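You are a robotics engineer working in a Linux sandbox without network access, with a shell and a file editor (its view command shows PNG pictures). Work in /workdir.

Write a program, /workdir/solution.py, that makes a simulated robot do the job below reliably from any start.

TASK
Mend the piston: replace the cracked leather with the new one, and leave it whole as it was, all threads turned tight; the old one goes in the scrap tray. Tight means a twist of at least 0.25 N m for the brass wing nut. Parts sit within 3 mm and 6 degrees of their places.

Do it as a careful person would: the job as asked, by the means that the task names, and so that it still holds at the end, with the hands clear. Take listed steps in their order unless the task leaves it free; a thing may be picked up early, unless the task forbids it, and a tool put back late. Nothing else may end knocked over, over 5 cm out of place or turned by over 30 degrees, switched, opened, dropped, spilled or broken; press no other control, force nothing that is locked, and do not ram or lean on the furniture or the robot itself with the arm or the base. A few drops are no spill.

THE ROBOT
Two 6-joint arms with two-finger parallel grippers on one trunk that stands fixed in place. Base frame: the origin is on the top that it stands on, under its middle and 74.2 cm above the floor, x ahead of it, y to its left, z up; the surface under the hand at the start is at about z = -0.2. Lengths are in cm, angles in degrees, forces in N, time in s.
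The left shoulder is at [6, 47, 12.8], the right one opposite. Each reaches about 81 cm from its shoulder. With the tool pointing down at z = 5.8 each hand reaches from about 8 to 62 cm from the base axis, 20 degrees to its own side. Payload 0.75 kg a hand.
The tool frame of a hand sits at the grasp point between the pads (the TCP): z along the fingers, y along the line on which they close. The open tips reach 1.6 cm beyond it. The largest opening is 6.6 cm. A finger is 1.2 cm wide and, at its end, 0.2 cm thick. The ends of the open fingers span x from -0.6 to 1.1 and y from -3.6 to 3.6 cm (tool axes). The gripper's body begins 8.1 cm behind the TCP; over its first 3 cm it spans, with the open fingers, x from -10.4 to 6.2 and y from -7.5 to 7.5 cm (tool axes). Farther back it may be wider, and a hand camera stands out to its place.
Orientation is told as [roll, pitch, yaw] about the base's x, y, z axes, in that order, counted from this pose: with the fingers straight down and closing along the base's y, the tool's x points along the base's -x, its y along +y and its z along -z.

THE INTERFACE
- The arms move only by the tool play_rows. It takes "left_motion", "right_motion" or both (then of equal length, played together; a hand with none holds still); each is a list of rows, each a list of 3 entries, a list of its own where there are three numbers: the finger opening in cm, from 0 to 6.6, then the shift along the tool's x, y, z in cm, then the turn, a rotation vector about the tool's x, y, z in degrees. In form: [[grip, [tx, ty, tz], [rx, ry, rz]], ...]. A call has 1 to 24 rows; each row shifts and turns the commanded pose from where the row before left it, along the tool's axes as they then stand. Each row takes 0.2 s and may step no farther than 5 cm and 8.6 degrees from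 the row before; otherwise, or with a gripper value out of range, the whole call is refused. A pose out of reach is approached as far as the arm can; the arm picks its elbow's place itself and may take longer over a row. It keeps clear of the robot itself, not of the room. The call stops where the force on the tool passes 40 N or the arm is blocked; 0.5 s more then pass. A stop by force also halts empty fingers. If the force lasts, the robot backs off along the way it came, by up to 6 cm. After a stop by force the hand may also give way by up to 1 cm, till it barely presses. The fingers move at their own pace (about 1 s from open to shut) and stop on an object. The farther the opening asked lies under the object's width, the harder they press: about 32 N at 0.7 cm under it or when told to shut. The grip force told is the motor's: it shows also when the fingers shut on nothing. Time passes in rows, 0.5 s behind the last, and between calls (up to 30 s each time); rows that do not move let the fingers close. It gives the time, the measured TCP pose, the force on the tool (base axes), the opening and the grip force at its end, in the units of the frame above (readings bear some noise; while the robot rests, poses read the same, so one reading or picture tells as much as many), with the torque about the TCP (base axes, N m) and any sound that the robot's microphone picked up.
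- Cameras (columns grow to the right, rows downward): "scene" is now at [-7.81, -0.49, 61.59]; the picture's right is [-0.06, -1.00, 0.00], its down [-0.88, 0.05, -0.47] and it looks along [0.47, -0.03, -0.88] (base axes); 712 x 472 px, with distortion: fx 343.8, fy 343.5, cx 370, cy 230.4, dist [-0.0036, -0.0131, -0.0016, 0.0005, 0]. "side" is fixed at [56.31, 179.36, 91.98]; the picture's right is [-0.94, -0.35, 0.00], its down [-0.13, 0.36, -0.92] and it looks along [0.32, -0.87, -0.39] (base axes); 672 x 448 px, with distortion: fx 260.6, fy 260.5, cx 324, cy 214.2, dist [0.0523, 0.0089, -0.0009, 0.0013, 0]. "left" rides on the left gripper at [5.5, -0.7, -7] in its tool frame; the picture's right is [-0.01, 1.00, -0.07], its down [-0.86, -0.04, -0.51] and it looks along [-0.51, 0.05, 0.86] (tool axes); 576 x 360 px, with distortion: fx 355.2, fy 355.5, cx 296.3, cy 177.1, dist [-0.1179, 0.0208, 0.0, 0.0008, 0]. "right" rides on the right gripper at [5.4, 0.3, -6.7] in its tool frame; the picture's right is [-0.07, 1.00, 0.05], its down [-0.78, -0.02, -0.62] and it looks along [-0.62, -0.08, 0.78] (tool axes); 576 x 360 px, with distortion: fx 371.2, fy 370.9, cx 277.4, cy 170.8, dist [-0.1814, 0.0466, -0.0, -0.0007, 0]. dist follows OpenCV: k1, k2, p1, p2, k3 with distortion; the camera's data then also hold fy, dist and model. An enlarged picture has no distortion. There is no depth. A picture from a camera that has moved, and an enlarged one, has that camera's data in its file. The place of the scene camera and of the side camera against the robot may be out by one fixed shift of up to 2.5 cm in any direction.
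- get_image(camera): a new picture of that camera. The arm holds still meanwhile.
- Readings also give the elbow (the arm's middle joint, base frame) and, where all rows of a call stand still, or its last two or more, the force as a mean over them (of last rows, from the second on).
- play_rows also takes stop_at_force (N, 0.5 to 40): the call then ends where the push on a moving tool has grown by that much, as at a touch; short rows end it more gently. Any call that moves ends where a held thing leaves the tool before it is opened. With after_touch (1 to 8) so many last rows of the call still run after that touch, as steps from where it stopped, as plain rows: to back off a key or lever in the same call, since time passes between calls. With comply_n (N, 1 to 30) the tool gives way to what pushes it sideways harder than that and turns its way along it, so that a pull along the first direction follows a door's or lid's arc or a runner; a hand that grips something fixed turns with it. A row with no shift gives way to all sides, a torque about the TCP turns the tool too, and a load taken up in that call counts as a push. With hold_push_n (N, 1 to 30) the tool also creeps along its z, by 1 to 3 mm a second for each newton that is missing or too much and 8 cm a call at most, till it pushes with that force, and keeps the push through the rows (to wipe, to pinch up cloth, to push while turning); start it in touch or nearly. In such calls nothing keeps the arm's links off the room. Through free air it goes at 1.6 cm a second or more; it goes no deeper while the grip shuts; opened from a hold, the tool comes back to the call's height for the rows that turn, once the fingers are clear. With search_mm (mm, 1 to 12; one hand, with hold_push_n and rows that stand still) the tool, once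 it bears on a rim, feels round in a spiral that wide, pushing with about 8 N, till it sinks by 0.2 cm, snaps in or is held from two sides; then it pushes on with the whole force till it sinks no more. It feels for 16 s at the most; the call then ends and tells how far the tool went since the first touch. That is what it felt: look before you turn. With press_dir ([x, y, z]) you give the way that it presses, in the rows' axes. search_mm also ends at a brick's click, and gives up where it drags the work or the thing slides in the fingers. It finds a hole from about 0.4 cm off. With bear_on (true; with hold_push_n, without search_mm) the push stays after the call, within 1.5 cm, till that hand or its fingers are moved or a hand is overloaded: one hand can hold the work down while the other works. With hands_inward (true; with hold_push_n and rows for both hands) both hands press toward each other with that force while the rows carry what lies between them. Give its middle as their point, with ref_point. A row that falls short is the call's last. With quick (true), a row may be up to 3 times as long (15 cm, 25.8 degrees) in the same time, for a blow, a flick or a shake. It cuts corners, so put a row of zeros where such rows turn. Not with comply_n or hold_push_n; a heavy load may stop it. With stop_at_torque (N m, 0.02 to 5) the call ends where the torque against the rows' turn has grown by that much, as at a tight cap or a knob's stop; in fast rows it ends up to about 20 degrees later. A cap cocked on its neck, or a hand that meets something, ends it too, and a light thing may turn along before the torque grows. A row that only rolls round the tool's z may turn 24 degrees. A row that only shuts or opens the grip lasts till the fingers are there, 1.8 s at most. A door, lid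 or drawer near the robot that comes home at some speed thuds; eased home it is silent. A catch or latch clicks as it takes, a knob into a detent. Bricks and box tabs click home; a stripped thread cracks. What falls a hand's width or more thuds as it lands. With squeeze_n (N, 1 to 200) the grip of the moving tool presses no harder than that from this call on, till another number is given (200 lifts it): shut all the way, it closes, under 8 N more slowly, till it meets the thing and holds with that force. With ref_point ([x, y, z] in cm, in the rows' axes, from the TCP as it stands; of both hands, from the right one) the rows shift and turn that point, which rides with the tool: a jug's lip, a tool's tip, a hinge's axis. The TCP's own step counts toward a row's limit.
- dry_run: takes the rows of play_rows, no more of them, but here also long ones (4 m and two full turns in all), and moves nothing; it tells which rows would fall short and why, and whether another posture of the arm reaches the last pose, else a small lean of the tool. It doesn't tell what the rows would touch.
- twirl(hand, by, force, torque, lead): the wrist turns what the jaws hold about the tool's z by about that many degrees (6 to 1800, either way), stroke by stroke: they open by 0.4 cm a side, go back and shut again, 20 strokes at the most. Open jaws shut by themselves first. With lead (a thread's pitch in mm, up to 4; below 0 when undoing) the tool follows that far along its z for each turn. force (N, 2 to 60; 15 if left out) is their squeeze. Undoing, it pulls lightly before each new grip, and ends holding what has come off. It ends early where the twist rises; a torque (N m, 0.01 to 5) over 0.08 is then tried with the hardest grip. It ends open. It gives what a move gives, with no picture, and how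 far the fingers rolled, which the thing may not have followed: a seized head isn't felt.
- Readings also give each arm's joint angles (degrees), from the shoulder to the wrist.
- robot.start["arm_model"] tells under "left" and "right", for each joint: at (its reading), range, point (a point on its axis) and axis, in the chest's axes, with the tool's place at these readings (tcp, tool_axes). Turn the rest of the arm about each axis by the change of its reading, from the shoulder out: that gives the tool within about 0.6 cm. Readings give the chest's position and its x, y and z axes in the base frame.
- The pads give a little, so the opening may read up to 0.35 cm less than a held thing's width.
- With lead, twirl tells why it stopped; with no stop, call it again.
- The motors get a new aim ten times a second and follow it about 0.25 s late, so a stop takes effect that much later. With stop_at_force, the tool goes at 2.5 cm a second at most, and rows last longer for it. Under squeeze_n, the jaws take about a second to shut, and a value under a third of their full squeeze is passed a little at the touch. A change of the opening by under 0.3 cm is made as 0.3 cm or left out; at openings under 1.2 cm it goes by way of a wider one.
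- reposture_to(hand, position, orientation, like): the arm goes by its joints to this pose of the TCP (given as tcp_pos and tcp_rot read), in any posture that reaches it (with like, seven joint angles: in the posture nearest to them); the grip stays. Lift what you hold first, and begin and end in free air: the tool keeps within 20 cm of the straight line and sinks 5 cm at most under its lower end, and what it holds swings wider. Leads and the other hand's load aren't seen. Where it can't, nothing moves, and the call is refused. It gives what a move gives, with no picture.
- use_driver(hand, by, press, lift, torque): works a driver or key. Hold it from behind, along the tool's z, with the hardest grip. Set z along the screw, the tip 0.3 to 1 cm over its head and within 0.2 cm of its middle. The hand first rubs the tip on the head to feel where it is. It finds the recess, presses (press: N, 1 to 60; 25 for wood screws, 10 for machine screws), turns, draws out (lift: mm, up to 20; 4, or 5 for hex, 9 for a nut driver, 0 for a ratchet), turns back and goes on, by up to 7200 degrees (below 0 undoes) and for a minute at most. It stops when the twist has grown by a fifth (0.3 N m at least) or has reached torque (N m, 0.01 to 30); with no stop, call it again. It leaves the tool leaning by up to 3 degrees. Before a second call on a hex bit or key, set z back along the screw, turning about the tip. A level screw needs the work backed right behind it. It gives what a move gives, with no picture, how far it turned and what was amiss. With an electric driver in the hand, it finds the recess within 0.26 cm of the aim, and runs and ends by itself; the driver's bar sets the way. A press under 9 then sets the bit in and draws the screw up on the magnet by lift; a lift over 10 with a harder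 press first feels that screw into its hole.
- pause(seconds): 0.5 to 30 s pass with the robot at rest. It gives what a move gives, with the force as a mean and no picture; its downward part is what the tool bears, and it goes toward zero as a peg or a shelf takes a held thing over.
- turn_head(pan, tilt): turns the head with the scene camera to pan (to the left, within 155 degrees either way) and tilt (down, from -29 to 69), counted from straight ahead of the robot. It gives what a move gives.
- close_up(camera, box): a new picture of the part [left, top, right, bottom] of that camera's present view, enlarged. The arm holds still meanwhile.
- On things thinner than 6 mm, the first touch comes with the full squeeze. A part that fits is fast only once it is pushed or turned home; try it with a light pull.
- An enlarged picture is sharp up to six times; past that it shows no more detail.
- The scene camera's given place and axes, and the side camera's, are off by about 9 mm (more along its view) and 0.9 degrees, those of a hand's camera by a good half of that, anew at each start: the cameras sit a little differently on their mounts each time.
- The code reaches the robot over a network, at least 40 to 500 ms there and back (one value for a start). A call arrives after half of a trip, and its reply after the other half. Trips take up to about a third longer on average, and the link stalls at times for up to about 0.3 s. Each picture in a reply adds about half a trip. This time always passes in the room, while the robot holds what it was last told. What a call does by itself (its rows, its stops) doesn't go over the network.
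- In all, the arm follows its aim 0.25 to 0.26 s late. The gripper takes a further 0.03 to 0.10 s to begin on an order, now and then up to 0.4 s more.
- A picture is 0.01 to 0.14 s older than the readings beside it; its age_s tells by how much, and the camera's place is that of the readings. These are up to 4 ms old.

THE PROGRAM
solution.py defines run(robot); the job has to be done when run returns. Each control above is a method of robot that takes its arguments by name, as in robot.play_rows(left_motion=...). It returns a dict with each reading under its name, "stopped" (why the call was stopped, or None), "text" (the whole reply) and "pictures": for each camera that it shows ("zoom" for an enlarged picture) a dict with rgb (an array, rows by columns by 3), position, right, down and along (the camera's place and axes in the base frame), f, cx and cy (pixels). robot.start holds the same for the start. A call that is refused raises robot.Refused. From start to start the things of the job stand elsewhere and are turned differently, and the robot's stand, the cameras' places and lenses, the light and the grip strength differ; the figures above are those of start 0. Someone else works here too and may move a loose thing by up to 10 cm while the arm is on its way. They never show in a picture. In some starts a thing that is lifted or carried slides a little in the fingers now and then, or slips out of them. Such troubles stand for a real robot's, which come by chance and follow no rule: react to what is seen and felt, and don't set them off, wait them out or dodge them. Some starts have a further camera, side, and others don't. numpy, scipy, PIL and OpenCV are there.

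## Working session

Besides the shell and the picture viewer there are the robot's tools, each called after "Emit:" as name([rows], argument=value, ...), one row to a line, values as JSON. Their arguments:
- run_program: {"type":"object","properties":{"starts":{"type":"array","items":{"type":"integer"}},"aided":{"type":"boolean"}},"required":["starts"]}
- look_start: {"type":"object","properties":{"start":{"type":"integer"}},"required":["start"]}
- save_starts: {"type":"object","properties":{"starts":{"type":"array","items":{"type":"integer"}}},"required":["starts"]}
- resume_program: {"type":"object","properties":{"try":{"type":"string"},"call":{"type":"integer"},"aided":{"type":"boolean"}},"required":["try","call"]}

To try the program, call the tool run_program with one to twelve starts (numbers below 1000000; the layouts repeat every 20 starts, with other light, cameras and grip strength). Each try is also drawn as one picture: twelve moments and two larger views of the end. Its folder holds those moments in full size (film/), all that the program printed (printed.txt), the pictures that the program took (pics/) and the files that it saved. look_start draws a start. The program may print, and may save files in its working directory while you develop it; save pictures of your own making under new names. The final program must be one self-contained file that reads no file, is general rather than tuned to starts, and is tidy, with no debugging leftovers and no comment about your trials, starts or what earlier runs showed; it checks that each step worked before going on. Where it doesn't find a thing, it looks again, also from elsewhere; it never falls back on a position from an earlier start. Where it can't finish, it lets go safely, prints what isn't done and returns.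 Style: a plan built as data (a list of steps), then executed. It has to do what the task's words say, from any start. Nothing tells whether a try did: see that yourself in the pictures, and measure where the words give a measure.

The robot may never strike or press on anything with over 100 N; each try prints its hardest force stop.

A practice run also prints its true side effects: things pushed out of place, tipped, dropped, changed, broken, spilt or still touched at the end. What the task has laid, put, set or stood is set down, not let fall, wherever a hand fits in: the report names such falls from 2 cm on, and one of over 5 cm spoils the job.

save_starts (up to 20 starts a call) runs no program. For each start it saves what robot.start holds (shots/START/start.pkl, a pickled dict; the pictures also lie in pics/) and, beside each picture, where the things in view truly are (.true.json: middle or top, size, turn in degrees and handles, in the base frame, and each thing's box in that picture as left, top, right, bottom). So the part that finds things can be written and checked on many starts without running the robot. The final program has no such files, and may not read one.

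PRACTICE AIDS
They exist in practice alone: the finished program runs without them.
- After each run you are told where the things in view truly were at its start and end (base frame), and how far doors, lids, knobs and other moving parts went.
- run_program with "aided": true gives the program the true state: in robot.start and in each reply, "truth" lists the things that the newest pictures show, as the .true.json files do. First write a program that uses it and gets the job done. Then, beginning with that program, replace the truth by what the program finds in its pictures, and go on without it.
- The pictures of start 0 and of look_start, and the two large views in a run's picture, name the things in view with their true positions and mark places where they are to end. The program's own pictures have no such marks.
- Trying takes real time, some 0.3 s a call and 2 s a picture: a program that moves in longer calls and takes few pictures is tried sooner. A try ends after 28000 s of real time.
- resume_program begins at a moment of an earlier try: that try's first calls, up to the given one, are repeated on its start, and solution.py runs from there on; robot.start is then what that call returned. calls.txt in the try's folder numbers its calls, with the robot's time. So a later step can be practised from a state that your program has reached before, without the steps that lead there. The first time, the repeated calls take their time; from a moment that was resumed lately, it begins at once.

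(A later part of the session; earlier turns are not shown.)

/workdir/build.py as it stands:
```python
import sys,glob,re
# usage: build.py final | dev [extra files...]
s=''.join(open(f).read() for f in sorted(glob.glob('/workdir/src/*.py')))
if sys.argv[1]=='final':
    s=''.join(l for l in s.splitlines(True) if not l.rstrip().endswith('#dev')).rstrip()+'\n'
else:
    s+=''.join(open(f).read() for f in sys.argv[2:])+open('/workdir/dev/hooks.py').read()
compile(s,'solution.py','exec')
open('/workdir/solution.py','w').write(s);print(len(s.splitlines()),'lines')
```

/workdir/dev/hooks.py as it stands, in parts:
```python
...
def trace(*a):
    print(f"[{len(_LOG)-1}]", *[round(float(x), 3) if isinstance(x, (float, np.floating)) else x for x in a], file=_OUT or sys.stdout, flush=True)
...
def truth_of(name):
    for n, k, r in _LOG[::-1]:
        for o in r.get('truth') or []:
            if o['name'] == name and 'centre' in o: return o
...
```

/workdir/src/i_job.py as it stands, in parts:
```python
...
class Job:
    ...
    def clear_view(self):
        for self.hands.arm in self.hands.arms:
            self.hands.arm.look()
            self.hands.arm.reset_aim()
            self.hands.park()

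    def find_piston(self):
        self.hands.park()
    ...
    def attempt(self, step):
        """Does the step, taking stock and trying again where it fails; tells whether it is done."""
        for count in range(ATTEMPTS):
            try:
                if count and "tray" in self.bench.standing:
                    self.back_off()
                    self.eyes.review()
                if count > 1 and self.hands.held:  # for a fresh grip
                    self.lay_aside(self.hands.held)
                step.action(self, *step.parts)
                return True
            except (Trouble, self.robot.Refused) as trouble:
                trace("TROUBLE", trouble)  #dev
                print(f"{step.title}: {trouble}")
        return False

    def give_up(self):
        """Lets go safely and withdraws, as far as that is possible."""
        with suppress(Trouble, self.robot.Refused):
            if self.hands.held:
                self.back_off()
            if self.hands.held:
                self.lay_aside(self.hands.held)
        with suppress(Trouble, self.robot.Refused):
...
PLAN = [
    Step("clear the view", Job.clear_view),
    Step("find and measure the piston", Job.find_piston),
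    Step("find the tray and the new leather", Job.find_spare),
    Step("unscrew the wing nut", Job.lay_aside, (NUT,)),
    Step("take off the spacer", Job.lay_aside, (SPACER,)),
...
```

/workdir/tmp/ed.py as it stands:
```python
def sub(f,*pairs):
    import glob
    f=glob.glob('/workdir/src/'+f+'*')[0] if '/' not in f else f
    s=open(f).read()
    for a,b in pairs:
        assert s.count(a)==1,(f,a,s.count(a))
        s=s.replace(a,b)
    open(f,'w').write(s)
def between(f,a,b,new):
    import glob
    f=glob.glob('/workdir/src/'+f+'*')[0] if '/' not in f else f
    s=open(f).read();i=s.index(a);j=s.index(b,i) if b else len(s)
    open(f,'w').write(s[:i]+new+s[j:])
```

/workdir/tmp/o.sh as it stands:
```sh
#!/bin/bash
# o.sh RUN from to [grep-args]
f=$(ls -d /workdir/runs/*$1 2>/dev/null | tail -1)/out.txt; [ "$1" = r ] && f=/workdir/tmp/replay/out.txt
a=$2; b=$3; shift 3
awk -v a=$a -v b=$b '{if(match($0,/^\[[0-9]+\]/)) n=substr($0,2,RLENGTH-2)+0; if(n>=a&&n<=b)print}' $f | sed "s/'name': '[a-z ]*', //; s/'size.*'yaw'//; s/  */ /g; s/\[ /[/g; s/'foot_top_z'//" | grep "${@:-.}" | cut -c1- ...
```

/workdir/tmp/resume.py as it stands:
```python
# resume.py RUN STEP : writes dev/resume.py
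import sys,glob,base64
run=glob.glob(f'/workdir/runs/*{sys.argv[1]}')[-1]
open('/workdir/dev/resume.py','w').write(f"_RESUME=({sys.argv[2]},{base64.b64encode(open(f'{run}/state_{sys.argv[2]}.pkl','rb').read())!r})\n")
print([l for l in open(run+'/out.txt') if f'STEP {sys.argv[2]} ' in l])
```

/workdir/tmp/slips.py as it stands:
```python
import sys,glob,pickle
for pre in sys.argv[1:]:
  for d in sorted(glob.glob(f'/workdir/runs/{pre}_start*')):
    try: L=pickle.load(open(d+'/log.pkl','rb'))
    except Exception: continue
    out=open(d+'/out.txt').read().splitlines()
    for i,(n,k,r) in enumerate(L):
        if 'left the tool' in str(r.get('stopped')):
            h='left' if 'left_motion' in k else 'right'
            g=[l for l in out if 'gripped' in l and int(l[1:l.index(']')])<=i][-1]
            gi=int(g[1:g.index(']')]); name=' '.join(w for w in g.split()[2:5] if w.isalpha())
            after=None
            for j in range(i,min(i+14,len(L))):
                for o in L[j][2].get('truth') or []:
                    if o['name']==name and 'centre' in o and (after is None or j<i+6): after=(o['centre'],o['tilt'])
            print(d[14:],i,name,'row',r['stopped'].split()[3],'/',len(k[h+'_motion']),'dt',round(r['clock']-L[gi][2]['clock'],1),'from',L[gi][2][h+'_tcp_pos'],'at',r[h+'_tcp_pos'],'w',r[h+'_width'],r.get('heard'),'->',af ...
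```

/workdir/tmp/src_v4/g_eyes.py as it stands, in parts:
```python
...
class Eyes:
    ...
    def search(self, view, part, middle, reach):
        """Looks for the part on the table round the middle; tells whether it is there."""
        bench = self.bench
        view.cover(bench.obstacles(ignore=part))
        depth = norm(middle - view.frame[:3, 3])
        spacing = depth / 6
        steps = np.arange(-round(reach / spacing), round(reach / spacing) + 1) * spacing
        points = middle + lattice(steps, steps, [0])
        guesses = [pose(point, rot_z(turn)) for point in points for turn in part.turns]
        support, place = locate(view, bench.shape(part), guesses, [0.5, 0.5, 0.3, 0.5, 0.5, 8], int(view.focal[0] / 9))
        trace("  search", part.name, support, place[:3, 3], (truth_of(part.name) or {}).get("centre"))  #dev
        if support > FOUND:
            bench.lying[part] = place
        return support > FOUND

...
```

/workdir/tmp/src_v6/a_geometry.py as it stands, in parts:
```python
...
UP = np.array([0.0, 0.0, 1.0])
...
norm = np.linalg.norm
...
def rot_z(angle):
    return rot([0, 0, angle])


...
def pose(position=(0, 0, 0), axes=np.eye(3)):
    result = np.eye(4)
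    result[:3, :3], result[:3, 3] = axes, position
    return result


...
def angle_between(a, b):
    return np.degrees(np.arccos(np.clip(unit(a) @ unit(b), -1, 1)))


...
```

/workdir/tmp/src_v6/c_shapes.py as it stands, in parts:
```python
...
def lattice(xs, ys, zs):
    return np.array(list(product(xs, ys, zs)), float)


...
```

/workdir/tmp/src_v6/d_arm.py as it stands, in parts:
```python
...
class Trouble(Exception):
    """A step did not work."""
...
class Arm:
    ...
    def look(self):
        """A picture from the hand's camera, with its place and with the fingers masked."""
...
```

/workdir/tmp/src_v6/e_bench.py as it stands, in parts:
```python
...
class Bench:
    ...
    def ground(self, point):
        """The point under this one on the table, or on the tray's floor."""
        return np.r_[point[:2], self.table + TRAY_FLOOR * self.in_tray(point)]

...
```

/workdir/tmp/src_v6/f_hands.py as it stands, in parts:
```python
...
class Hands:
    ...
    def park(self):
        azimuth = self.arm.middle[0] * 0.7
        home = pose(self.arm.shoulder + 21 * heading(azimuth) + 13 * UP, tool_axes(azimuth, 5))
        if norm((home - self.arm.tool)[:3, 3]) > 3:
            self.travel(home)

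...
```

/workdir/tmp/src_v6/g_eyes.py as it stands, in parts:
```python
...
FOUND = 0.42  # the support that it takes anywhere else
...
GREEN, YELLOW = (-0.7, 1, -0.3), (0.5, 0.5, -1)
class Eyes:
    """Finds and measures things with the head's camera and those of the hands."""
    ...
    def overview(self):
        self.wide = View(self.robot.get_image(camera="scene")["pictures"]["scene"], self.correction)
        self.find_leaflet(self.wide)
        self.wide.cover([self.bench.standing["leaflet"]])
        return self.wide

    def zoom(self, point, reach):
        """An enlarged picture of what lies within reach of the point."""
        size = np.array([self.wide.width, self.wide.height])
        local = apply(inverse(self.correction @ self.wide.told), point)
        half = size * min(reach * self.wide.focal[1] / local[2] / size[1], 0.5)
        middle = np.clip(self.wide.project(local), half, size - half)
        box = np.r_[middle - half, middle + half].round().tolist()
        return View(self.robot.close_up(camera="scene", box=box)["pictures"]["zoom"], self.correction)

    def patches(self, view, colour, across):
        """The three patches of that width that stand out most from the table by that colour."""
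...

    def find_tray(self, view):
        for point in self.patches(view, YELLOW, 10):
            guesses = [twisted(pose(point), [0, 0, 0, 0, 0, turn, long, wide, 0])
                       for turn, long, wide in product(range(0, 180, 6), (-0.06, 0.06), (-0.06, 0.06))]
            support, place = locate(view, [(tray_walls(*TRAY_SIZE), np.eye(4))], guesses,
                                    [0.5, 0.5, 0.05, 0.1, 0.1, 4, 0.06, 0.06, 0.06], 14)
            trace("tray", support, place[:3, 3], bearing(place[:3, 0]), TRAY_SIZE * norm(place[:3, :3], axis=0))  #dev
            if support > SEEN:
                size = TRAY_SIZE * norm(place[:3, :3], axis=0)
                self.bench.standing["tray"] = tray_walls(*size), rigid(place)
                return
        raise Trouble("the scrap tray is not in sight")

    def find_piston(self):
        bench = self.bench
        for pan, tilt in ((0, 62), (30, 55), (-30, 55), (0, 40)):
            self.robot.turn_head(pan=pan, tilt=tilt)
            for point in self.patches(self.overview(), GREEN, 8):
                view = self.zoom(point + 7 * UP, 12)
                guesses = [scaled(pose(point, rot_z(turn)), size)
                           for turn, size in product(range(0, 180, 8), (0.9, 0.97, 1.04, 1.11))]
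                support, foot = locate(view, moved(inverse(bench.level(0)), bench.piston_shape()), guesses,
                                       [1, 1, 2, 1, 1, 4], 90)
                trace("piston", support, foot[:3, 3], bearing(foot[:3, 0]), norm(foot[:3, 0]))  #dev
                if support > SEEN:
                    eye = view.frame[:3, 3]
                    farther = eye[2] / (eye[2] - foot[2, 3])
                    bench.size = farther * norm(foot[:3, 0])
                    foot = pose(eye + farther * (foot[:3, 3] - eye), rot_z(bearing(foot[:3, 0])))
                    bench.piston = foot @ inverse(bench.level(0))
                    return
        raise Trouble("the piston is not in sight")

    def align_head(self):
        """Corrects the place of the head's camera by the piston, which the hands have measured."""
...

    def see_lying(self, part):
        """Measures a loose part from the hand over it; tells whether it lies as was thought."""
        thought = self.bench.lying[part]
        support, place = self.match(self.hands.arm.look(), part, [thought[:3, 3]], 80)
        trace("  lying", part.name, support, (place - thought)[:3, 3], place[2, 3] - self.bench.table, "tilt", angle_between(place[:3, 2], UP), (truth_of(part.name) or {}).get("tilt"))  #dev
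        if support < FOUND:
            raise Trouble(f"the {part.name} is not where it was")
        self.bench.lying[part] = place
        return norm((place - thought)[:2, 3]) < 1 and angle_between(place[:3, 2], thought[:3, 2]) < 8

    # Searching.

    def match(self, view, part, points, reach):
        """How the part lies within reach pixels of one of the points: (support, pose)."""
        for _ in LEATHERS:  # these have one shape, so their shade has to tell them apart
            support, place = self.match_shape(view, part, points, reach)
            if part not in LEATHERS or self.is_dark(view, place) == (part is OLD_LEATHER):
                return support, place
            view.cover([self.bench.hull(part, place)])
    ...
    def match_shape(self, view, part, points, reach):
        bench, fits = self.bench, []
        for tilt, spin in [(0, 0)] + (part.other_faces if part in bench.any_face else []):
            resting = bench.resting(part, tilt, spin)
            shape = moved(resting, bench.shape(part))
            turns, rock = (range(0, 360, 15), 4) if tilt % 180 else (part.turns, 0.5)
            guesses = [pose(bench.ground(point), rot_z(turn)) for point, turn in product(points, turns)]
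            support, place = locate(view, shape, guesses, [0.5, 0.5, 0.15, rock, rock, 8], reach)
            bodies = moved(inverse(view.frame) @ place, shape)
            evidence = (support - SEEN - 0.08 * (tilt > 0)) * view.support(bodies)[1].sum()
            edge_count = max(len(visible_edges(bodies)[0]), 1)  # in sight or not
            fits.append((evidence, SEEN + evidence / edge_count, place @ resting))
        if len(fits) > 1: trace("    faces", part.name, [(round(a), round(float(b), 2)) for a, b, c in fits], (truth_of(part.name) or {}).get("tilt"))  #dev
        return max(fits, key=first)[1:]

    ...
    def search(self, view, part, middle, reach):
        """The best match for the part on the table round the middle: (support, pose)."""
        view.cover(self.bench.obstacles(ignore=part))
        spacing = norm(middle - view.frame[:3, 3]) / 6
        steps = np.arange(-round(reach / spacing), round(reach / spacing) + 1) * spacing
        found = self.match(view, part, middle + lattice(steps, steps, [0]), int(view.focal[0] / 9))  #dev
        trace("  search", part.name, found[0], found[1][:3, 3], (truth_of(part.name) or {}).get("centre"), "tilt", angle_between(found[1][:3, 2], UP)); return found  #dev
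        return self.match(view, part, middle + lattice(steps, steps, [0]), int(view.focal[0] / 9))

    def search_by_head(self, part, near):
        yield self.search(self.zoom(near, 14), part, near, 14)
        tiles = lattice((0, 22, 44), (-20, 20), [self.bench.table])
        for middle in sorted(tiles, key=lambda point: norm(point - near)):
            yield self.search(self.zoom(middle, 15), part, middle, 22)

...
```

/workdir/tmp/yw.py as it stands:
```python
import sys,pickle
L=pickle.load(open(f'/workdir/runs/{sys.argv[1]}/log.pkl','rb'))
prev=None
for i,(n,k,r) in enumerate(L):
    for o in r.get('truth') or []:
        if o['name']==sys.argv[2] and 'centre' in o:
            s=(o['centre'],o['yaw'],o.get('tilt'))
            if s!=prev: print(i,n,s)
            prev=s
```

```bash
cd /workdir/tmp && cat > e_look.py <<'E'
from ed import *
between('g_', '    def see_lying(self', '    # Searching.', '''    def see_lying(self, part):
        """Measures a loose part from the hand over it; tells whether it lies as was thought."""
        bench, view = self.bench, self.hands.arm.look()
        thought = bench.lying[part]
        for rise in (0, -0.5, 0.5):
            support, place = self.match(view, part, [bench.ground(thought[:3, 3]) + rise * UP], 80)
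            trace("  lying", part.name, support, (place - thought)[:3, 3], place[2, 3] - self.bench.table, "tilt", angle_between(place[:3, 2], UP), (truth_of(part.name) or {}).get("tilt"))  #dev
            if support > FOUND:
                bench.lying[part] = place
                return norm((place - thought)[:2, 3]) < 1 and angle_between(place[:3, 2], thought[:3, 2]) < 8
        raise Trouble(f"the {part.name} is not where it was")

''')
between('g_', '        found = self.match(view, part, middle + lattice', '    def search_by_head', '''        points = [self.bench.ground(point) for point in middle + lattice(steps, steps, [0])]
        found = self.match(view, part, points, int(view.focal[0] / 9))  #dev
        trace("  search", part.name, found[0], found[1][:3, 3], (truth_of(part.name) or {}).get("centre"), "tilt", angle_between(found[1][:3, 2], UP)); return found  #dev
        return self.match(view, part, points, int(view.focal[0] / 9))

''')
sub('g_', ('[pose(bench.ground(point), rot_z(turn)) for', '[pose(point, rot_z(turn)) for'),
 ('''    def zoom(self, point, reach):
''', '''    def look_round(self):
        """Overviews with the head turned one way after another."""
        for pan, tilt in ((0, 62), (30, 55), (-30, 55), (0, 40)):
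            self.robot.turn_head(pan=pan, tilt=tilt)
            yield self.overview()

    def zoom(self, point, reach):
'''),
 ('''        for pan, tilt in ((0, 62), (30, 55), (-30, 55), (0, 40)):
            self.robot.turn_head(pan=pan, tilt=tilt)
            for point in self.patches(self.overview(), GREEN, 8):
''', '''        for overview in self.look_round():
            for point in self.patches(overview, GREEN, 8):
'''),
 ('''    def find_tray(self, view):
''', '''    def see_tray(self, view):
        """Notes the tray's place and size; tells whether the picture shows it."""
'''),
 ('''                return
        raise Trouble("the scrap tray is not in sight")
''', '''                return True
        return False

    def find_tray(self):
        self.hands.park()
        if self.see_tray(self.overview()):
            return
        for _ in self.look_round():
            self.align_head()
            if self.see_tray(self.overview()):
                return
        raise Trouble("the scrap tray is not in sight")
'''),
 ('''        self.hands.park()
        self.find_tray(self.overview())
''', '''        self.find_tray()
'''))
sub('i_', ('''            self.hands.park()
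            self.eyes.find_tray(self.eyes.overview())
''', '''            self.eyes.find_tray()
'''))
E
python e_look.py; cd ..; cat > dev/x_tray.py <<'E'

_st = Eyes.see_tray; _cnt = [0]
def _st2(self, view):
    _cnt[0] += 1
    ok = _st(self, view); trace('   tray try', _cnt[0], ok, truth_of('scrap tray')['centre'])
    return ok and _cnt[0] > 3
Eyes.see_tray = _st2
del PLAN[3:]
E
python tmp/resume.py 047_start82 3; python build.py dev dev/resume.py dev/x_tray.py
```

```text
['[25] STEP 3 find_spare 47.7\n']
2021 lines
```

Emit:
resume_program(try="047_start82", call=25, aided=true)

```text
start 82: the program ran to its end; ended at 64 s after 14 calls; force stops 0; side effects: none; picture: runs/048_start82/film.png
truly, at the start (base frame, cm): new leather middle [23.1, 16.7, 0.1], turned 23.0 degrees; brass follower middle [28.2, 5.5, 7.9], turned -95.0 degrees; red rubber valve middle [28.2, 5.5, 9.6], turned -95.0 degrees; steel valve guard middle [28.2, 5.5, 10.9], turned -95.0 degrees; white spacer middle [28.2, 5.5, 12.0], turned -95.0 degrees; brass wing nut middle [28.2, 5.5, 13.7], turned -95.0 degrees; cracked leather middle [28.2, 5.5, 7.1], turned -95.0 degrees; scrap tray top [27.2, -14.9, -0.2], turned -99.0 degrees; scrap tray middle [27.2, -14.9, 0.8], turned -99.0 degrees; piston leaflet middle [48.1, 12.9, 11.8], turned -97.0 degrees
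truly, at the end (base frame, cm): new leather middle [23.1, 16.7, 0.1], turned 23.0 degrees; brass follower middle [28.2, 5.5, 7.9], turned -95.0 degrees; red rubber valve middle [28.2, 5.5, 9.6], turned -95.0 degrees; steel valve guard middle [28.2, 5.5, 10.9], turned -95.0 degrees; white spacer middle [28.2, 5.5, 12.0], turned -95.0 degrees; brass wing nut middle [28.2, 5.5, 13.7], turned -95.0 degrees; cracked leather middle [28.2, 5.5, 7.1], turned -95.0 degrees; scrap tray top [27.2, -14.9, -0.2], turned -99.0 degrees; scrap tray middle [27.2, -14.9, 0.8], turned -99.0 degrees; piston leaflet middle [48.1, 12.9, 11.8], turned -97.0 degrees
The piston is mended.
```

```bash
cd /workdir && cut -c1-150 runs/048_start82/out.txt
```

```text
[0] STEP 3 find_spare 47.9
[1] leaflet 0.291 [40.41 16.28 -0.84] -8.0
[1] tray 0.483 [ 27.1  -14.76  -0.84] 81.788 [14.1  11.31  2.68]
[1]    tray try 1 True [27.2, -14.9, 0.8]
[3] leaflet 0.292 [40.37 16.04 -0.84] -8.0
[4] head 0.604 [ 0.   -0.02 -0.02  0.04  0.   -0.01]
[5] leaflet 0.292 [40.41 16.28 -0.84] -8.0
[5] tray 0.486 [ 27.15 -14.91  -0.84] 80.149 [15.09 11.1   2.74]
[5]    tray try 2 True [27.2, -14.9, 0.8]
[7] leaflet 0.288 [40.34 15.79 -0.84] -8.0
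[8] head 0.602 [-0.71  0.08  0.17 -0.34  0.3   0.04]
[9] leaflet 0.29 [40.41 16.28 -0.84] -8.0
[9] tray 0.529 [ 27.24 -14.69  -0.84] 81.602 [14.22 10.63  3.1 ]
[9]    tray try 3 True [27.2, -14.9, 0.8]
[11] leaflet 0.29 [39.78 13.6  -0.84] -8.0
[12] head 0.566 [ 1.17 -0.01 -0.12  0.39 -0.89  0.08]
[13] leaflet 0.293 [40.41 16.28 -0.84] -8.0
[13] tray 0.513 [ 27.54 -14.94  -0.84] 79.669 [14.66 10.42  2.54]
[13]    tray try 4 True [27.2, -14.9, 0.8]
[14]     faces new leather [(144, 0.8), (57, 0.5), (12, 0.37), (23, 0.43)] 0
[14]     shade 145.0 105.5 1.374
[14]   search new leather 0.802 [23.62 16.7  -0.79] [23.1, 16.7, 0.1] tilt 0.316
[14] END calls 15 pics 12 clock 60.0 cpu 11.36
```

```bash
cd /workdir && python build.py dev; cat tmp/sup.py; python tmp/sup.py 043 047 2>&1 | tail -40
```

```text
2012 lines
import glob,numpy as np,sys,re,collections
D=collections.defaultdict(list)
for f in sorted(glob.glob(f'/workdir/runs/{sys.argv[1]}*/out.txt')):
    for l in open(f):
        m=re.match(r'\[(\d+)\]\s+(piston|calib|head|tray|search|rod|nut|on rod|hold|lying) ([a-z ]*)([\d.]+) ',l)
        if m: D[m[2]].append((float(m[4]),f.split('/')[3].replace('_start','.')[1:]+':'+m[1]))
for k,v in D.items():
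    v.sort()
    if k=='search': v=[x for x in v if .27<x[0]<.58];print(k,*['%.2f@%s'%x for x in v]);continue
    print(k,len(v),'med %.2f'%v[len(v)//2][0],*['%.2f@%s'%x for x in v[:9 if k=='lying' else 5]])
piston 12 med 0.60 0.58@43.61:9 0.58@43.69:9 0.59@43.68:9 0.59@43.70:9 0.59@43.66:9
calib 78 med 0.56 0.17@43.72:14 0.17@43.71:14 0.27@43.62:13 0.44@43.61:13 0.44@43.65:14
head 12 med 0.58 0.57@43.68:28 0.58@43.70:26 0.58@43.65:29 0.58@43.69:25 0.58@43.61:28
tray 42 med 0.51 0.45@43.70:166 0.46@43.61:29 0.46@43.71:30 0.46@43.67:26 0.47@43.70:329
search 0.30@43.61:190 0.36@43.61:189 0.41@43.61:36 0.49@43.67:27 0.49@43.64:175 0.49@43.64:376 0.52@43.61:192 0.58@43.69:190
rod 503 med 0.58 0.47@43.68:218 0.48@43.66:258 0.49@43.65:308 0.49@43.67:259 0.49@43.72:330
nut 313 med 0.60 0.35@43.69:391 0.38@43.62:93 0.43@43.67:405 0.44@43.63:342 0.47@43.68:391
hold 168 med 0.65 0.54@43.67:251 0.55@43.65:235 0.55@43.67:282 0.55@43.68:241 0.55@43.70:160
lying 149 med 0.68 0.01@43.64:182 0.05@43.61:260 0.10@43.62:229 0.11@43.61:183 0.33@43.66:170 0.53@43.67:127 0.53@43.72:193 0.54@43.65:191 0.55@43.67:293
on rod 60 med 0.75 0.42@43.68:287 0.55@43.67:259 0.57@43.71:226 0.58@43.68:249 0.60@43.64:241
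```

Emit:
run_program(starts=[85,86,87,88,89,90,91,92,93,94,95,96], aided=true)

```text
start 85: the program ran to its end; ended at 850 s after 420 calls; force stops 0; side effects: none; picture: runs/049_start85/film.png
truly, at the start (base frame, cm): new leather middle [17.7, -1.2, 0.8], turned 180.0 degrees; brass follower middle [25.1, -2.0, 9.4], turned -93.0 degrees; red rubber valve middle [25.1, -2.0, 11.3], turned -93.0 degrees; steel valve guard middle [25.1, -2.0, 12.7], turned -93.0 degrees; white spacer middle [25.1, -2.0, 14.0], turned -93.0 degrees; brass wing nut middle [25.1, -2.0, 15.8], turned -93.0 degrees; cracked leather middle [25.1, -2.0, 8.6], turned -93.0 degrees; scrap tray top [26.1, -22.2, 0.4], turned -101.0 degrees; scrap tray middle [26.1, -22.2, 1.3], turned -101.0 degrees
truly, at the end (base frame, cm): new leather middle [25.1, -1.9, 8.6], turned -144.0 degrees; brass follower middle [25.1, -2.0, 9.4], turned -92.0 degrees; red rubber valve middle [25.1, -2.0, 11.3], turned -92.0 degrees; steel valve guard middle [25.1, -1.9, 12.7], turned -77.0 degrees; white spacer middle [25.1, -1.9, 14.0], turned -92.0 degrees; brass wing nut middle [25.1, -2.0, 15.8], turned 88.0 degrees; cracked leather middle [26.3, -21.5, 1.2], turned -124.0 degrees; scrap tray top [26.1, -22.2, 0.4], turned -101.0 degrees; scrap tray middle [26.1, -22.2, 1.3], turned -101.0 degrees
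take off the follower: the brass follower is not in the fingers
The piston is mended.

start 86: the program ran to its end; ended at 682 s after 342 calls; force stops 0; side effects: none; picture: runs/049_start86/film.png
truly, at the start (base frame, cm): new leather middle [37.6, -0.3, 0.3], turned -121.0 degrees; brass follower middle [24.9, -4.7, 9.1], turned -95.0 degrees; red rubber valve middle [24.9, -4.7, 11.0], turned -95.0 degrees; steel valve guard middle [24.9, -4.7, 12.4], turned -95.0 degrees; white spacer middle [24.9, -4.7, 13.7], turned -95.0 degrees; brass wing nut middle [24.9, -4.7, 15.6], turned -95.0 degrees; cracked leather middle [24.9, -4.7, 8.2], turned -95.0 degrees; scrap tray top [14.0, 3.7, -0.1], turned 175.0 degrees; scrap tray middle [14.0, 3.7, 0.9], turned 175.0 degrees; piston leaflet middle [52.9, -17.2, 13.8], turned -94.0 degrees
truly, at the end (base frame, cm): new leather middle [24.9, -4.7, 8.2], turned -111.0 degrees; brass follower middle [24.9, -4.6, 9.1], turned -95.0 degrees; red rubber valve middle [25.0, -4.7, 11.0], turned -92.0 degrees; steel valve guard middle [24.9, -4.7, 12.4], turned -95.0 degrees; white spacer middle [24.9, -4.7, 13.7], turned -95.0 degrees; brass wing nut middle [24.9, -4.7, 15.6], turned 62.0 degrees; cracked leather middle [13.8, 3.8, 0.7], turned -81.0 degrees; scrap tray top [14.0, 3.7, -0.1], turned 175.0 degrees; scrap tray middle [14.0, 3.7, 0.9], turned 175.0 degrees; piston leaflet middle [52.9, -17.2, 13.8], turned -94.0 degrees
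The piston is mended.

start 87: the program ran to its end; ended at 839 s after 403 calls; force stops 0; side effects: none; picture: runs/049_start87/film.png
truly, at the start (base frame, cm): new leather middle [8.9, 11.0, 0.0], turned -85.0 degrees; brass follower middle [24.1, 3.1, 7.8], turned -92.0 degrees; red rubber valve middle [24.1, 3.1, 9.6], turned -92.0 degrees; steel valve guard middle [24.1, 3.1, 10.8], turned -92.0 degrees; white spacer middle [24.1, 3.1, 12.0], turned -92.0 degrees; brass wing nut middle [24.1, 3.1, 13.7], turned -92.0 degrees; cracked leather middle [24.1, 3.1, 7.1], turned -92.0 degrees; scrap tray top [24.0, -17.0, -0.4], turned -89.0 degrees; piston leaflet middle [45.5, 9.8, 11.9], turned -77.0 degrees; scrap tray middle [24.0, -17.0, 0.6], turned -89.0 degrees
truly, at the end (base frame, cm): new leather middle [24.1, 3.1, 7.1], turned -102.0 degrees; brass follower middle [24.1, 3.1, 7.8], turned -93.0 degrees; red rubber valve middle [24.1, 3.1, 9.6], turned -94.0 degrees; steel valve guard middle [24.1, 3.1, 10.9], turned -127.0 degrees; white spacer middle [24.1, 3.1, 12.0], turned -93.0 degrees; brass wing nut middle [24.1, 3.1, 13.7], turned -55.0 degrees; cracked leather middle [24.0, -16.6, 0.4], turned -118.0 degrees; scrap tray top [24.0, -17.0, -0.4], turned -89.0 degrees; scrap tray middle [24.0, -17.0, 0.6], turned -89.0 degrees; piston leaflet middle [45.5, 9.8, 11.9], turned -77.0 degrees
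put on the valve guard: the steel valve guard is not where it was
The piston is mended.

start 88: the program ran to its end; ended at 917 s after 400 calls; force stops 0; side effects: none; picture: runs/049_start88/film.png
truly, at the start (base frame, cm): new leather middle [14.6, -3.1, 0.4], turned 137.0 degrees; brass follower middle [26.7, 3.0, 9.3], turned -92.0 degrees; red rubber valve middle [26.7, 3.0, 11.3], turned -92.0 degrees; steel valve guard middle [26.7, 3.0, 12.7], turned -92.0 degrees; white spacer middle [26.7, 3.0, 14.1], turned -92.0 degrees; brass wing nut middle [26.7, 3.0, 16.0], turned -92.0 degrees; cracked leather middle [26.7, 3.0, 8.5], turned -92.0 degrees; scrap tray top [26.1, -20.8, 0.0], turned -94.0 degrees; scrap tray middle [26.1, -20.8, 1.0], turned -94.0 degrees; piston leaflet middle [44.6, 10.2, 12.2], turned -87.0 degrees
truly, at the end (base frame, cm): new leather middle [26.7, 3.0, 8.5], turned 126.0 degrees; brass follower middle [26.7, 2.9, 9.3], turned -92.0 degrees; red rubber valve middle [26.7, 2.9, 11.3], turned -99.0 degrees; steel valve guard middle [26.7, 3.0, 12.7], turned -92.0 degrees; white spacer middle [26.6, 3.0, 14.1], turned -94.0 degrees; brass wing nut middle [26.7, 3.0, 16.0], turned -10.0 degrees; cracked leather middle [26.0, -20.4, 0.8], turned -107.0 degrees; scrap tray top [26.1, -20.8, 0.0], turned -94.0 degrees; scrap tray middle [26.1, -20.8, 1.0], turned -94.0 degrees; piston leaflet middle [44.6, 10.2, 12.2], turned -87.0 degrees
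put on the rubber valve: the red rubber valve is not in the fingers
The piston is mended.

start 89: the program ran to its end; ended at 858 s after 446 calls; force stops 0; side effects: none; picture: runs/049_start89/film.png
truly, at the start (base frame, cm): new leather middle [26.2, 18.2, 0.7], turned -103.0 degrees; brass follower middle [25.3, -0.9, 8.8], turned -84.0 degrees; red rubber valve middle [25.3, -0.9, 10.6], turned -84.0 degrees; steel valve guard middle [25.3, -0.9, 11.9], turned -84.0 degrees; white spacer middle [25.3, -0.9, 13.1], turned -84.0 degrees; brass wing nut middle [25.3, -0.9, 14.9], turned -84.0 degrees; cracked leather middle [25.3, -0.9, 8.0], turned -84.0 degrees; scrap tray top [29.2, -21.0, 0.3], turned -78.0 degrees; scrap tray middle [29.2, -21.0, 1.2], turned -78.0 degrees; piston leaflet middle [53.7, 15.2, 12.8], turned -70.0 degrees
truly, at the end (base frame, cm): new leather middle [25.4, -0.9, 8.0], turned -115.0 degrees; brass follower middle [25.3, -0.9, 8.8], turned -84.0 degrees; red rubber valve middle [25.3, -0.9, 10.6], turned -77.0 degrees; steel valve guard middle [25.3, -1.0, 11.9], turned -76.0 degrees; white spacer middle [25.3, -1.0, 13.1], turned -79.0 degrees; brass wing nut middle [25.3, -0.9, 14.9], turned 83.0 degrees; cracked leather middle [29.0, -20.4, 1.1], turned -102.0 degrees; scrap tray top [29.2, -21.0, 0.3], turned -78.0 degrees; scrap tray middle [29.2, -21.0, 1.2], turned -78.0 degrees; piston leaflet middle [53.7, 15.2, 12.8], turned -70.0 degrees
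take off the follower: stopped in row 7 (right hand): the held thing left the tool; the commanded pose is now the measured one
The piston is mended.

start 90: the program ran to its end; ended at 810 s after 378 calls; force stops 0; side effects: none; picture: runs/049_start90/film.png
truly, at the start (base frame, cm): new leather middle [19.6, 4.0, 0.0], turned -173.0 degrees; brass follower middle [30.6, 6.0, 8.6], turned -94.0 degrees; red rubber valve middle [30.6, 6.0, 10.5], turned -94.0 degrees; steel valve guard middle [30.6, 6.0, 11.9], turned -94.0 degrees; white spacer middle [30.6, 6.0, 13.2], turned -94.0 degrees; brass wing nut middle [30.6, 6.0, 15.0], turned -94.0 degrees; cracked leather middle [30.6, 6.0, 7.8], turned -94.0 degrees; scrap tray top [29.4, -17.0, -0.4], turned -84.0 degrees; scrap tray middle [29.4, -17.0, 0.6], turned -84.0 degrees; piston leaflet middle [50.7, 14.9, 12.4], turned -105.0 degrees
truly, at the end (base frame, cm): new leather middle [30.6, 6.0, 7.8], turned -161.0 degrees; brass follower middle [30.6, 6.0, 8.6], turned -94.0 degrees; red rubber valve middle [30.6, 6.0, 10.5], turned -83.0 degrees; steel valve guard middle [30.6, 6.0, 11.9], turned -96.0 degrees; white spacer middle [30.6, 6.0, 13.2], turned -96.0 degrees; brass wing nut middle [30.6, 6.0, 15.0], turned -40.0 degrees; cracked leather middle [29.6, -16.2, 0.4], turned -122.0 degrees; scrap tray top [29.4, -17.0, -0.4], turned -84.0 degrees; scrap tray middle [29.4, -17.0, 0.6], turned -84.0 degrees; piston leaflet middle [50.7, 14.9, 12.4], turned -105.0 degrees
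put on the rubber valve: the red rubber valve is not where it was
The piston is mended.

start 91: the program ran to its end; ended at 778 s after 370 calls; force stops 0; side effects: none; picture: runs/049_start91/film.png
truly, at the start (base frame, cm): new leather middle [11.5, 11.5, 0.1], turned -171.0 degrees; brass follower middle [18.1, -6.0, 9.0], turned -96.0 degrees; red rubber valve middle [18.1, -6.0, 11.0], turned -96.0 degrees; steel valve guard middle [18.1, -6.0, 12.4], turned -96.0 degrees; white spacer middle [18.1, -6.0, 13.8], turned -96.0 degrees; brass wing nut middle [18.1, -6.0, 15.7], turned -96.0 degrees; cracked leather middle [18.1, -6.0, 8.1], turned -96.0 degrees; scrap tray top [16.2, -29.3, -0.4], turned -109.0 degrees; scrap tray middle [16.2, -29.3, 0.5], turned -109.0 degrees
truly, at the end (base frame, cm): new leather middle [18.1, -6.0, 8.1], turned 178.0 degrees; brass follower middle [18.1, -6.0, 9.0], turned -97.0 degrees; red rubber valve middle [18.1, -6.0, 11.0], turned -101.0 degrees; steel valve guard middle [18.1, -6.0, 12.4], turned -177.0 degrees; white spacer middle [18.1, -6.0, 13.8], turned -97.0 degrees; brass wing nut middle [18.1, -6.0, 15.7], turned -80.0 degrees; cracked leather middle [15.8, -28.4, 0.5], turned -136.0 degrees; scrap tray top [16.2, -29.3, -0.4], turned -109.0 degrees; scrap tray middle [16.2, -29.3, 0.5], turned -109.0 degrees; piston leaflet middle [38.7, 0.7, 11.7], turned -98.0 degrees
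take off the valve guard: stopped in row 7 (right hand): the held thing left the tool; the commanded pose is now the measured one
The piston is mended.

start 92: the program ran to its end; ended at 873 s after 389 calls; force stops 0; side effects: none; picture: runs/049_start92/film.png
truly, at the start (base frame, cm): new leather middle [18.1, -12.4, -0.1], turned 129.0 degrees; brass follower middle [25.9, -1.6, 8.6], turned -83.0 degrees; red rubber valve middle [25.9, -1.6, 10.6], turned -83.0 degrees; steel valve guard middle [25.9, -1.6, 12.0], turned -83.0 degrees; white spacer middle [25.9, -1.6, 13.3], turned -83.0 degrees; brass wing nut middle [25.9, -1.6, 15.2], turned -83.0 degrees; cracked leather middle [25.9, -1.6, 7.8], turned -83.0 degrees; scrap tray top [27.4, -24.9, -0.5], turned -73.0 degrees; scrap tray middle [27.4, -24.9, 0.5], turned -73.0 degrees; piston leaflet middle [52.4, -5.0, 13.4], turned -89.0 degrees
truly, at the end (base frame, cm): new leather middle [26.0, -1.6, 7.8], turned 125.0 degrees; brass follower middle [26.0, -1.7, 8.6], turned -83.0 degrees; red rubber valve middle [26.0, -1.7, 10.6], turned -78.0 degrees; steel valve guard middle [25.9, -1.7, 12.0], turned -78.0 degrees; white spacer middle [25.9, -1.7, 13.3], turned -80.0 degrees; brass wing nut middle [25.9, -1.6, 15.2], turned 33.0 degrees; cracked leather middle [27.0, -24.4, 0.3], turned -102.0 degrees; scrap tray top [27.4, -24.9, -0.5], turned -73.0 degrees; scrap tray middle [27.4, -24.9, 0.5], turned -73.0 degrees; piston leaflet middle [52.5, -4.9, 13.4], turned -89.0 degrees
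screw the wing nut on tight: stopped in row 6 (right hand): the held thing left the tool; the commanded pose is now the measured one
The piston is mended.

start 93: the program ran to its end; ended at 803 s after 387 calls; force stops 0; side effects: none; picture: runs/049_start93/film.png
truly, at the start (base frame, cm): new leather middle [23.3, 0.3, 0.5], turned -141.0 degrees; brass follower middle [18.8, 8.3, 8.9], turned -85.0 degrees; red rubber valve middle [18.8, 8.3, 10.8], turned -85.0 degrees; steel valve guard middle [18.8, 8.3, 12.2], turned -85.0 degrees; white spacer middle [18.8, 8.3, 13.5], turned -85.0 degrees; brass wing nut middle [18.8, 8.3, 15.3], turned -85.0 degrees; cracked leather middle [18.8, 8.3, 8.1], turned -85.0 degrees; scrap tray top [22.8, -12.8, 0.1], turned -95.0 degrees; scrap tray middle [22.8, -12.8, 1.1], turned -95.0 degrees; piston leaflet middle [47.0, -0.1, 13.5], turned -72.0 degrees
truly, at the end (base frame, cm): new leather middle [18.7, 8.4, 8.1], turned -143.0 degrees; brass follower middle [18.8, 8.3, 8.9], turned -85.0 degrees; red rubber valve middle [18.7, 8.3, 10.8], turned -72.0 degrees; steel valve guard middle [18.8, 8.3, 12.2], turned -81.0 degrees; white spacer middle [18.7, 8.4, 13.5], turned -76.0 degrees; brass wing nut middle [18.8, 8.3, 15.3], turned 41.0 degrees; cracked leather middle [22.6, -12.1, 0.9], turned -72.0 degrees; scrap tray top [22.8, -12.8, 0.1], turned -95.0 degrees; scrap tray middle [22.8, -12.8, 1.1], turned -95.0 degrees; piston leaflet middle [47.0, -0.1, 13.5], turned -72.0 degrees
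The piston is mended.

start 94: the program ran to its end; ended at 892 s after 411 calls; force stops 0; side effects: none; picture: runs/049_start94/film.png
truly, at the start (base frame, cm): new leather middle [12.9, 17.6, 0.7], turned 142.0 degrees; brass follower middle [27.5, 3.0, 9.7], turned -91.0 degrees; red rubber valve middle [27.5, 3.0, 11.6], turned -91.0 degrees; steel valve guard middle [27.5, 3.0, 13.1], turned -91.0 degrees; white spacer middle [27.5, 3.0, 14.5], turned -91.0 degrees; brass wing nut middle [27.5, 3.0, 16.4], turned -91.0 degrees; cracked leather middle [27.5, 3.0, 8.8], turned -91.0 degrees; scrap tray top [28.3, -17.1, 0.2], turned -80.0 degrees; scrap tray middle [28.3, -17.1, 1.3], turned -80.0 degrees; piston leaflet middle [53.9, -4.3, 12.4], turned -91.0 degrees
truly, at the end (base frame, cm): new leather middle [27.6, 2.9, 8.8], turned 155.0 degrees; brass follower middle [27.6, 2.9, 9.7], turned -92.0 degrees; red rubber valve middle [27.6, 3.0, 11.7], turned -93.0 degrees; steel valve guard middle [27.6, 2.9, 13.1], turned -93.0 degrees; white spacer middle [27.5, 2.9, 14.5], turned -95.0 degrees; brass wing nut middle [27.5, 3.0, 16.4], turned -14.0 degrees; cracked leather middle [28.2, -16.4, 1.1], turned -107.0 degrees; scrap tray top [28.3, -17.1, 0.2], turned -80.0 degrees; scrap tray middle [28.3, -17.1, 1.3], turned -80.0 degrees
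take off the follower: stopped in row 16 (left hand): the held thing left the tool; the commanded pose is now the measured one
The piston is mended.

start 95: the program ran to its end; ended at 683 s after 306 calls; force stops 0; side effects: none; picture: runs/049_start95/film.png
truly, at the start (base frame, cm): new leather middle [11.6, 23.3, 0.3], turned -178.0 degrees; brass follower middle [29.4, 5.1, 8.1], turned -83.0 degrees; red rubber valve middle [29.4, 5.1, 9.9], turned -83.0 degrees; steel valve guard middle [29.4, 5.1, 11.1], turned -83.0 degrees; white spacer middle [29.4, 5.1, 12.3], turned -83.0 degrees; brass wing nut middle [29.4, 5.1, 14.0], turned -83.0 degrees; cracked leather middle [29.4, 5.1, 7.4], turned -83.0 degrees; scrap tray top [32.8, -16.9, 0.0], turned -85.0 degrees; scrap tray middle [32.8, -16.9, 1.1], turned -85.0 degrees; piston leaflet middle [56.0, 3.5, 13.0], turned -73.0 degrees
truly, at the end (base frame, cm): new leather middle [29.4, 5.1, 7.4], turned -163.0 degrees; brass follower middle [29.4, 5.1, 8.1], turned -82.0 degrees; red rubber valve middle [29.4, 5.1, 9.9], turned -92.0 degrees; steel valve guard middle [29.4, 5.2, 11.1], turned -84.0 degrees; white spacer middle [29.4, 5.2, 12.3], turned -98.0 degrees; brass wing nut middle [19.6, 9.9, 0.4], turned 81.0 degrees; cracked leather middle [33.0, -16.6, 0.8], turned -101.0 degrees; scrap tray top [32.8, -16.9, 0.0], turned -85.0 degrees; scrap tray middle [32.8, -16.9, 1.1], turned -85.0 degrees
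screw the wing nut on tight: stopped in row 6 (left hand): the held thing left the tool; the commanded pose is now the measured one
screw the wing nut on tight: no hand can get at the brass wing nut
screw the wing nut on tight: no hand can get at the brass wing nut
screw the wing nut on tight: no hand can get at the brass wing nut
screw the wing nut on tight: no hand can get at the brass wing nut
Not done: screw the wing nut on tight; check that the cracked leather is still in the tray; take the hands away

start 96: the program ran to its end; ended at 831 s after 385 calls; force stops 0; side effects: none; picture: runs/049_start96/film.png
truly, at the start (base frame, cm): new leather middle [34.3, -2.2, 0.6], turned 25.0 degrees; brass follower middle [24.4, 8.4, 8.5], turned -85.0 degrees; red rubber valve middle [24.4, 8.4, 10.3], turned -85.0 degrees; steel valve guard middle [24.4, 8.4, 11.6], turned -85.0 degrees; white spacer middle [24.4, 8.4, 12.7], turned -85.0 degrees; brass wing nut middle [24.4, 8.4, 14.5], turned -85.0 degrees; cracked leather middle [24.4, 8.4, 7.8], turned -85.0 degrees; scrap tray top [27.8, -12.1, 0.2], turned -67.0 degrees; scrap tray middle [27.8, -12.1, 1.2], turned -67.0 degrees; piston leaflet middle [52.0, 2.7, 13.9], turned -89.0 degrees
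truly, at the end (base frame, cm): new leather middle [24.4, 8.4, 7.8], turned 50.0 degrees; brass follower middle [24.4, 8.4, 8.5], turned -85.0 degrees; red rubber valve middle [24.4, 8.4, 10.3], turned -87.0 degrees; steel valve guard middle [24.4, 8.4, 11.6], turned -85.0 degrees; white spacer middle [24.4, 8.5, 12.8], turned -85.0 degrees; brass wing nut middle [24.4, 8.4, 14.5], turned 87.0 degrees; cracked leather middle [27.7, -11.9, 1.0], turned -90.0 degrees; scrap tray top [27.8, -12.1, 0.2], turned -67.0 degrees; scrap tray middle [27.8, -12.1, 1.2], turned -67.0 degrees
The piston is mended.
```

```bash
cd /workdir && python tmp/slips.py 049; bash tmp/o.sh 049_start95 262 296 | grep -v "free\|shade\|leaflet\|tray" ; python tmp/yw.py 049_start95 "brass wing nut" | tail -6
```

```text
049_start85 165 brass follower row 7 / 22 dt 3.4 from [25.09, -1.44, 11.84] at [25.05, -1.35, 14.97] w 0.97 None -> ([25.2, -2.0, 9.4], 0)
049_start88 246 red rubber valve row 10 / 10 dt 13.1 from [24.66, 27.18, 1.8] at [27.1, 3.36, 18.15] w 0.02 None -> ([26.7, 2.9, 11.3], 0)
049_start89 164 brass follower row 7 / 18 dt 8.8 from [25.47, -0.63, 10.9] at [39.22, -22.12, 18.56] w 0.0 thud -> ([38.7, -17.0, 1.9], 101)
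049_start91 133 steel valve guard row 7 / 24 dt 7.3 from [18.08, -5.62, 14.18] at [15.86, -13.28, 21.06] w 0.86 thud -> ([5.4, -7.5, 0.0], 0)
049_start92 273 brass wing nut row 6 / 6 dt 2.3 from [6.52, -14.18, 1.23] at [6.51, -14.11, 5.33] w 0.0 None -> ([6.6, -14.4, 0.4], 0)
049_start94 169 brass follower row 16 / 16 dt 10.2 from [27.97, 3.24, 12.06] at [42.54, 25.71, 7.6] w 0.91 None -> ([42.3, 25.5, 1.1], 0)
049_start95 82 brass wing nut row 5 / 8 dt 7.1 from [29.28, 5.4, 15.5] at [29.46, 5.41, 17.39] w 0.0 None -> ([29.4, 5.1, 14.7], 0)
049_start95 92 brass wing nut row 8 / 8 dt 6.8 from [29.33, 5.4, 15.51] at [29.46, 5.49, 17.05] w 0.0 None -> ([29.4, 5.1, 14.7], 0)
049_start95 260 brass wing nut row 6 / 24 dt 3.4 from [16.8, 10.05, 1.8] at [16.59, 10.55, 17.4] w 0.0 thud -> ([19.6, 9.9, 0.4], 124)
[263] travel [19.79 31.15 25.8 ] 1 0.0 -5.396 2.5
[266] search cracked leather 0.601 [33.32 -16.41 -0.28] [33.0, -16.6, 0.8] tilt 0.306
[267] faces brass wing nut [(-4, 0.27), (7, 0.35), (32, 0.52)] 124
[267] search brass wing nut 0.518 [18.88 10.22 0.86] [19.6, 9.9, 0.4] tilt 125.034
[268] faces brass wing nut [(-1, 0.3), (4, 0.33), (34, 0.53)] 124
[268] search brass wing nut 0.527 [18.88 10.21 0.83] [19.6, 9.9, 0.4] tilt 125.122
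[269] faces brass wing nut [(-11, 0.23), (-9, 0.24), (4, 0.33)] 124
[269] search brass wing nut 0.327 [-8.82 36.02 0.68] [19.6, 9.9, 0.4] tilt 120.28
[270] faces brass wing nut [(-15, 0.19), (-37, 0.03), (-17, 0.17)] 124
[270] search brass wing nut 0.187 [55.1 35.07 -0.72] [19.6, 9.9, 0.4] tilt 0.057
[271] faces brass wing nut [(-1, 0.29), (-13, 0.22), (-2, 0.28)] 124
[271] search brass wing nut 0.292 [29.83 1.18 -0.72] [19.6, 9.9, 0.4] tilt 0.014
[272] faces brass wing nut [(-8, 0.25), (-13, 0.21), (-4, 0.27)] 124
[272] search brass wing nut 0.271 [-7.95 -35.68 0.71] [19.6, 9.9, 0.4] tilt 121.089
[273] faces brass wing nut [(-19, 0.16), (-37, 0.04), (-12, 0.22)] 124
[273] search brass wing nut 0.217 [28.86 -33.7 0.71] [19.6, 9.9, 0.4] tilt 122.648
[273] TROUBLE no hand can get at the brass wing nut
[277] search cracked leather 0.62 [33.32 -16.4 -0.27] [33.0, -16.6, 0.8] tilt 0.387
[278] faces brass wing nut [(-4, 0.28), (-1, 0.29), (36, 0.54)] 124
[278] search brass wing nut 0.543 [18.87 10.22 0.87] [19.6, 9.9, 0.4] tilt 124.802
[279] faces brass wing nut [(-2, 0.29), (4, 0.33), (34, 0.53)] 124
[279] search brass wing nut 0.526 [18.88 10.22 0.85] [19.6, 9.9, 0.4] tilt 125.149
[280] faces brass wing nut [(-14, 0.22), (-16, 0.19), (-20, 0.16)] 124
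[280] search brass wing nut 0.216 [-10.14 28.97 -0.69] [19.6, 9.9, 0.4] tilt 0.104
[281] faces brass wing nut [(-15, 0.19), (-36, 0.04), (-34, 0.05)] 124
[281] search brass wing nut 0.187 [55.12 35.09 -0.72] [19.6, 9.9, 0.4] tilt 0.054
[282] faces brass wing nut [(-21, 0.16), (-14, 0.21), (-12, 0.22)] 124
[282] search brass wing nut 0.217 [25.69 -6.65 0.74] [19.6, 9.9, 0.4] tilt 123.329
[283] faces brass wing nut [(-9, 0.25), (-15, 0.2), (-4, 0.27)] 124
[283] search brass wing nut 0.275 [-7.98 -35.68 0.71] [19.6, 9.9, 0.4] tilt 121.091
[284] faces brass wing nut [(-18, 0.16), (-12, 0.19), (9, 0.36)] 124
[284] search brass wing nut 0.361 [27.56 -23.68 1.08] [19.6, 9.9, 0.4] tilt 118.625
[284] TROUBLE no hand can get at the brass wing nut
[288] search cracked leather 0.608 [33.32 -16.4 -0.27] [33.0, -16.6, 0.8] tilt 0.364
[289] faces brass wing nut [(0, 0.3), (2, 0.31), (37, 0.55)] 124
[289] search brass wing nut 0.546 [18.87 10.21 0.86] [19.6, 9.9, 0.4] tilt 124.69
[290] faces brass wing nut [(3, 0.32), (0, 0.3), (36, 0.54)] 124
[290] search brass wing nut 0.538 [18.88 10.21 0.85] [19.6, 9.9, 0.4] tilt 125.019
[291] faces brass wing nut [(-11, 0.23), (-16, 0.2), (2, 0.32)] 124
[291] search brass wing nut 0.315 [-8.81 36.02 0.68] [19.6, 9.9, 0.4] tilt 120.262
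[292] faces brass wing nut [(-12, 0.21), (-28, 0.1), (-20, 0.16)] 124
[292] search brass wing nut 0.206 [55.11 35.06 -0.71] [19.6, 9.9, 0.4] tilt 0.062
[293] faces brass wing nut [(-29, 0.11), (-13, 0.21), (-12, 0.21)] 124
[293] search brass wing nut 0.213 [25.7 -6.67 0.73] [19.6, 9.9, 0.4] tilt 123.305
[294] faces brass wing nut [(-9, 0.25), (-14, 0.21), (-4, 0.27)] 124
[294] search brass wing nut 0.27 [-7.96 -35.68 0.71] [19.6, 9.9, 0.4] tilt 121.095
[295] faces brass wing nut [(-19, 0.16), (-7, 0.26), (-7, 0.25)] 124
[295] search brass wing nut 0.256 [35.98 -9.69 0.33] [19.6, 9.9, 0.4] tilt 86.095
[295] TROUBLE no hand can get at the brass wing nut
102 play_rows ([16.8, 10.1, 4.9], 84.0, 0)
103 play_rows ([16.8, 10.1, 4.7], 84.0, 0)
105 play_rows ([16.9, 10.1, 0.8], 84.0, 0)
258 play_rows ([16.7, 10.1, 0.8], 84.0, 1)
259 play_rows ([16.7, 10.2, 4.7], 84.0, 1)
260 play_rows ([19.6, 9.9, 0.4], 81.0, 124)
```

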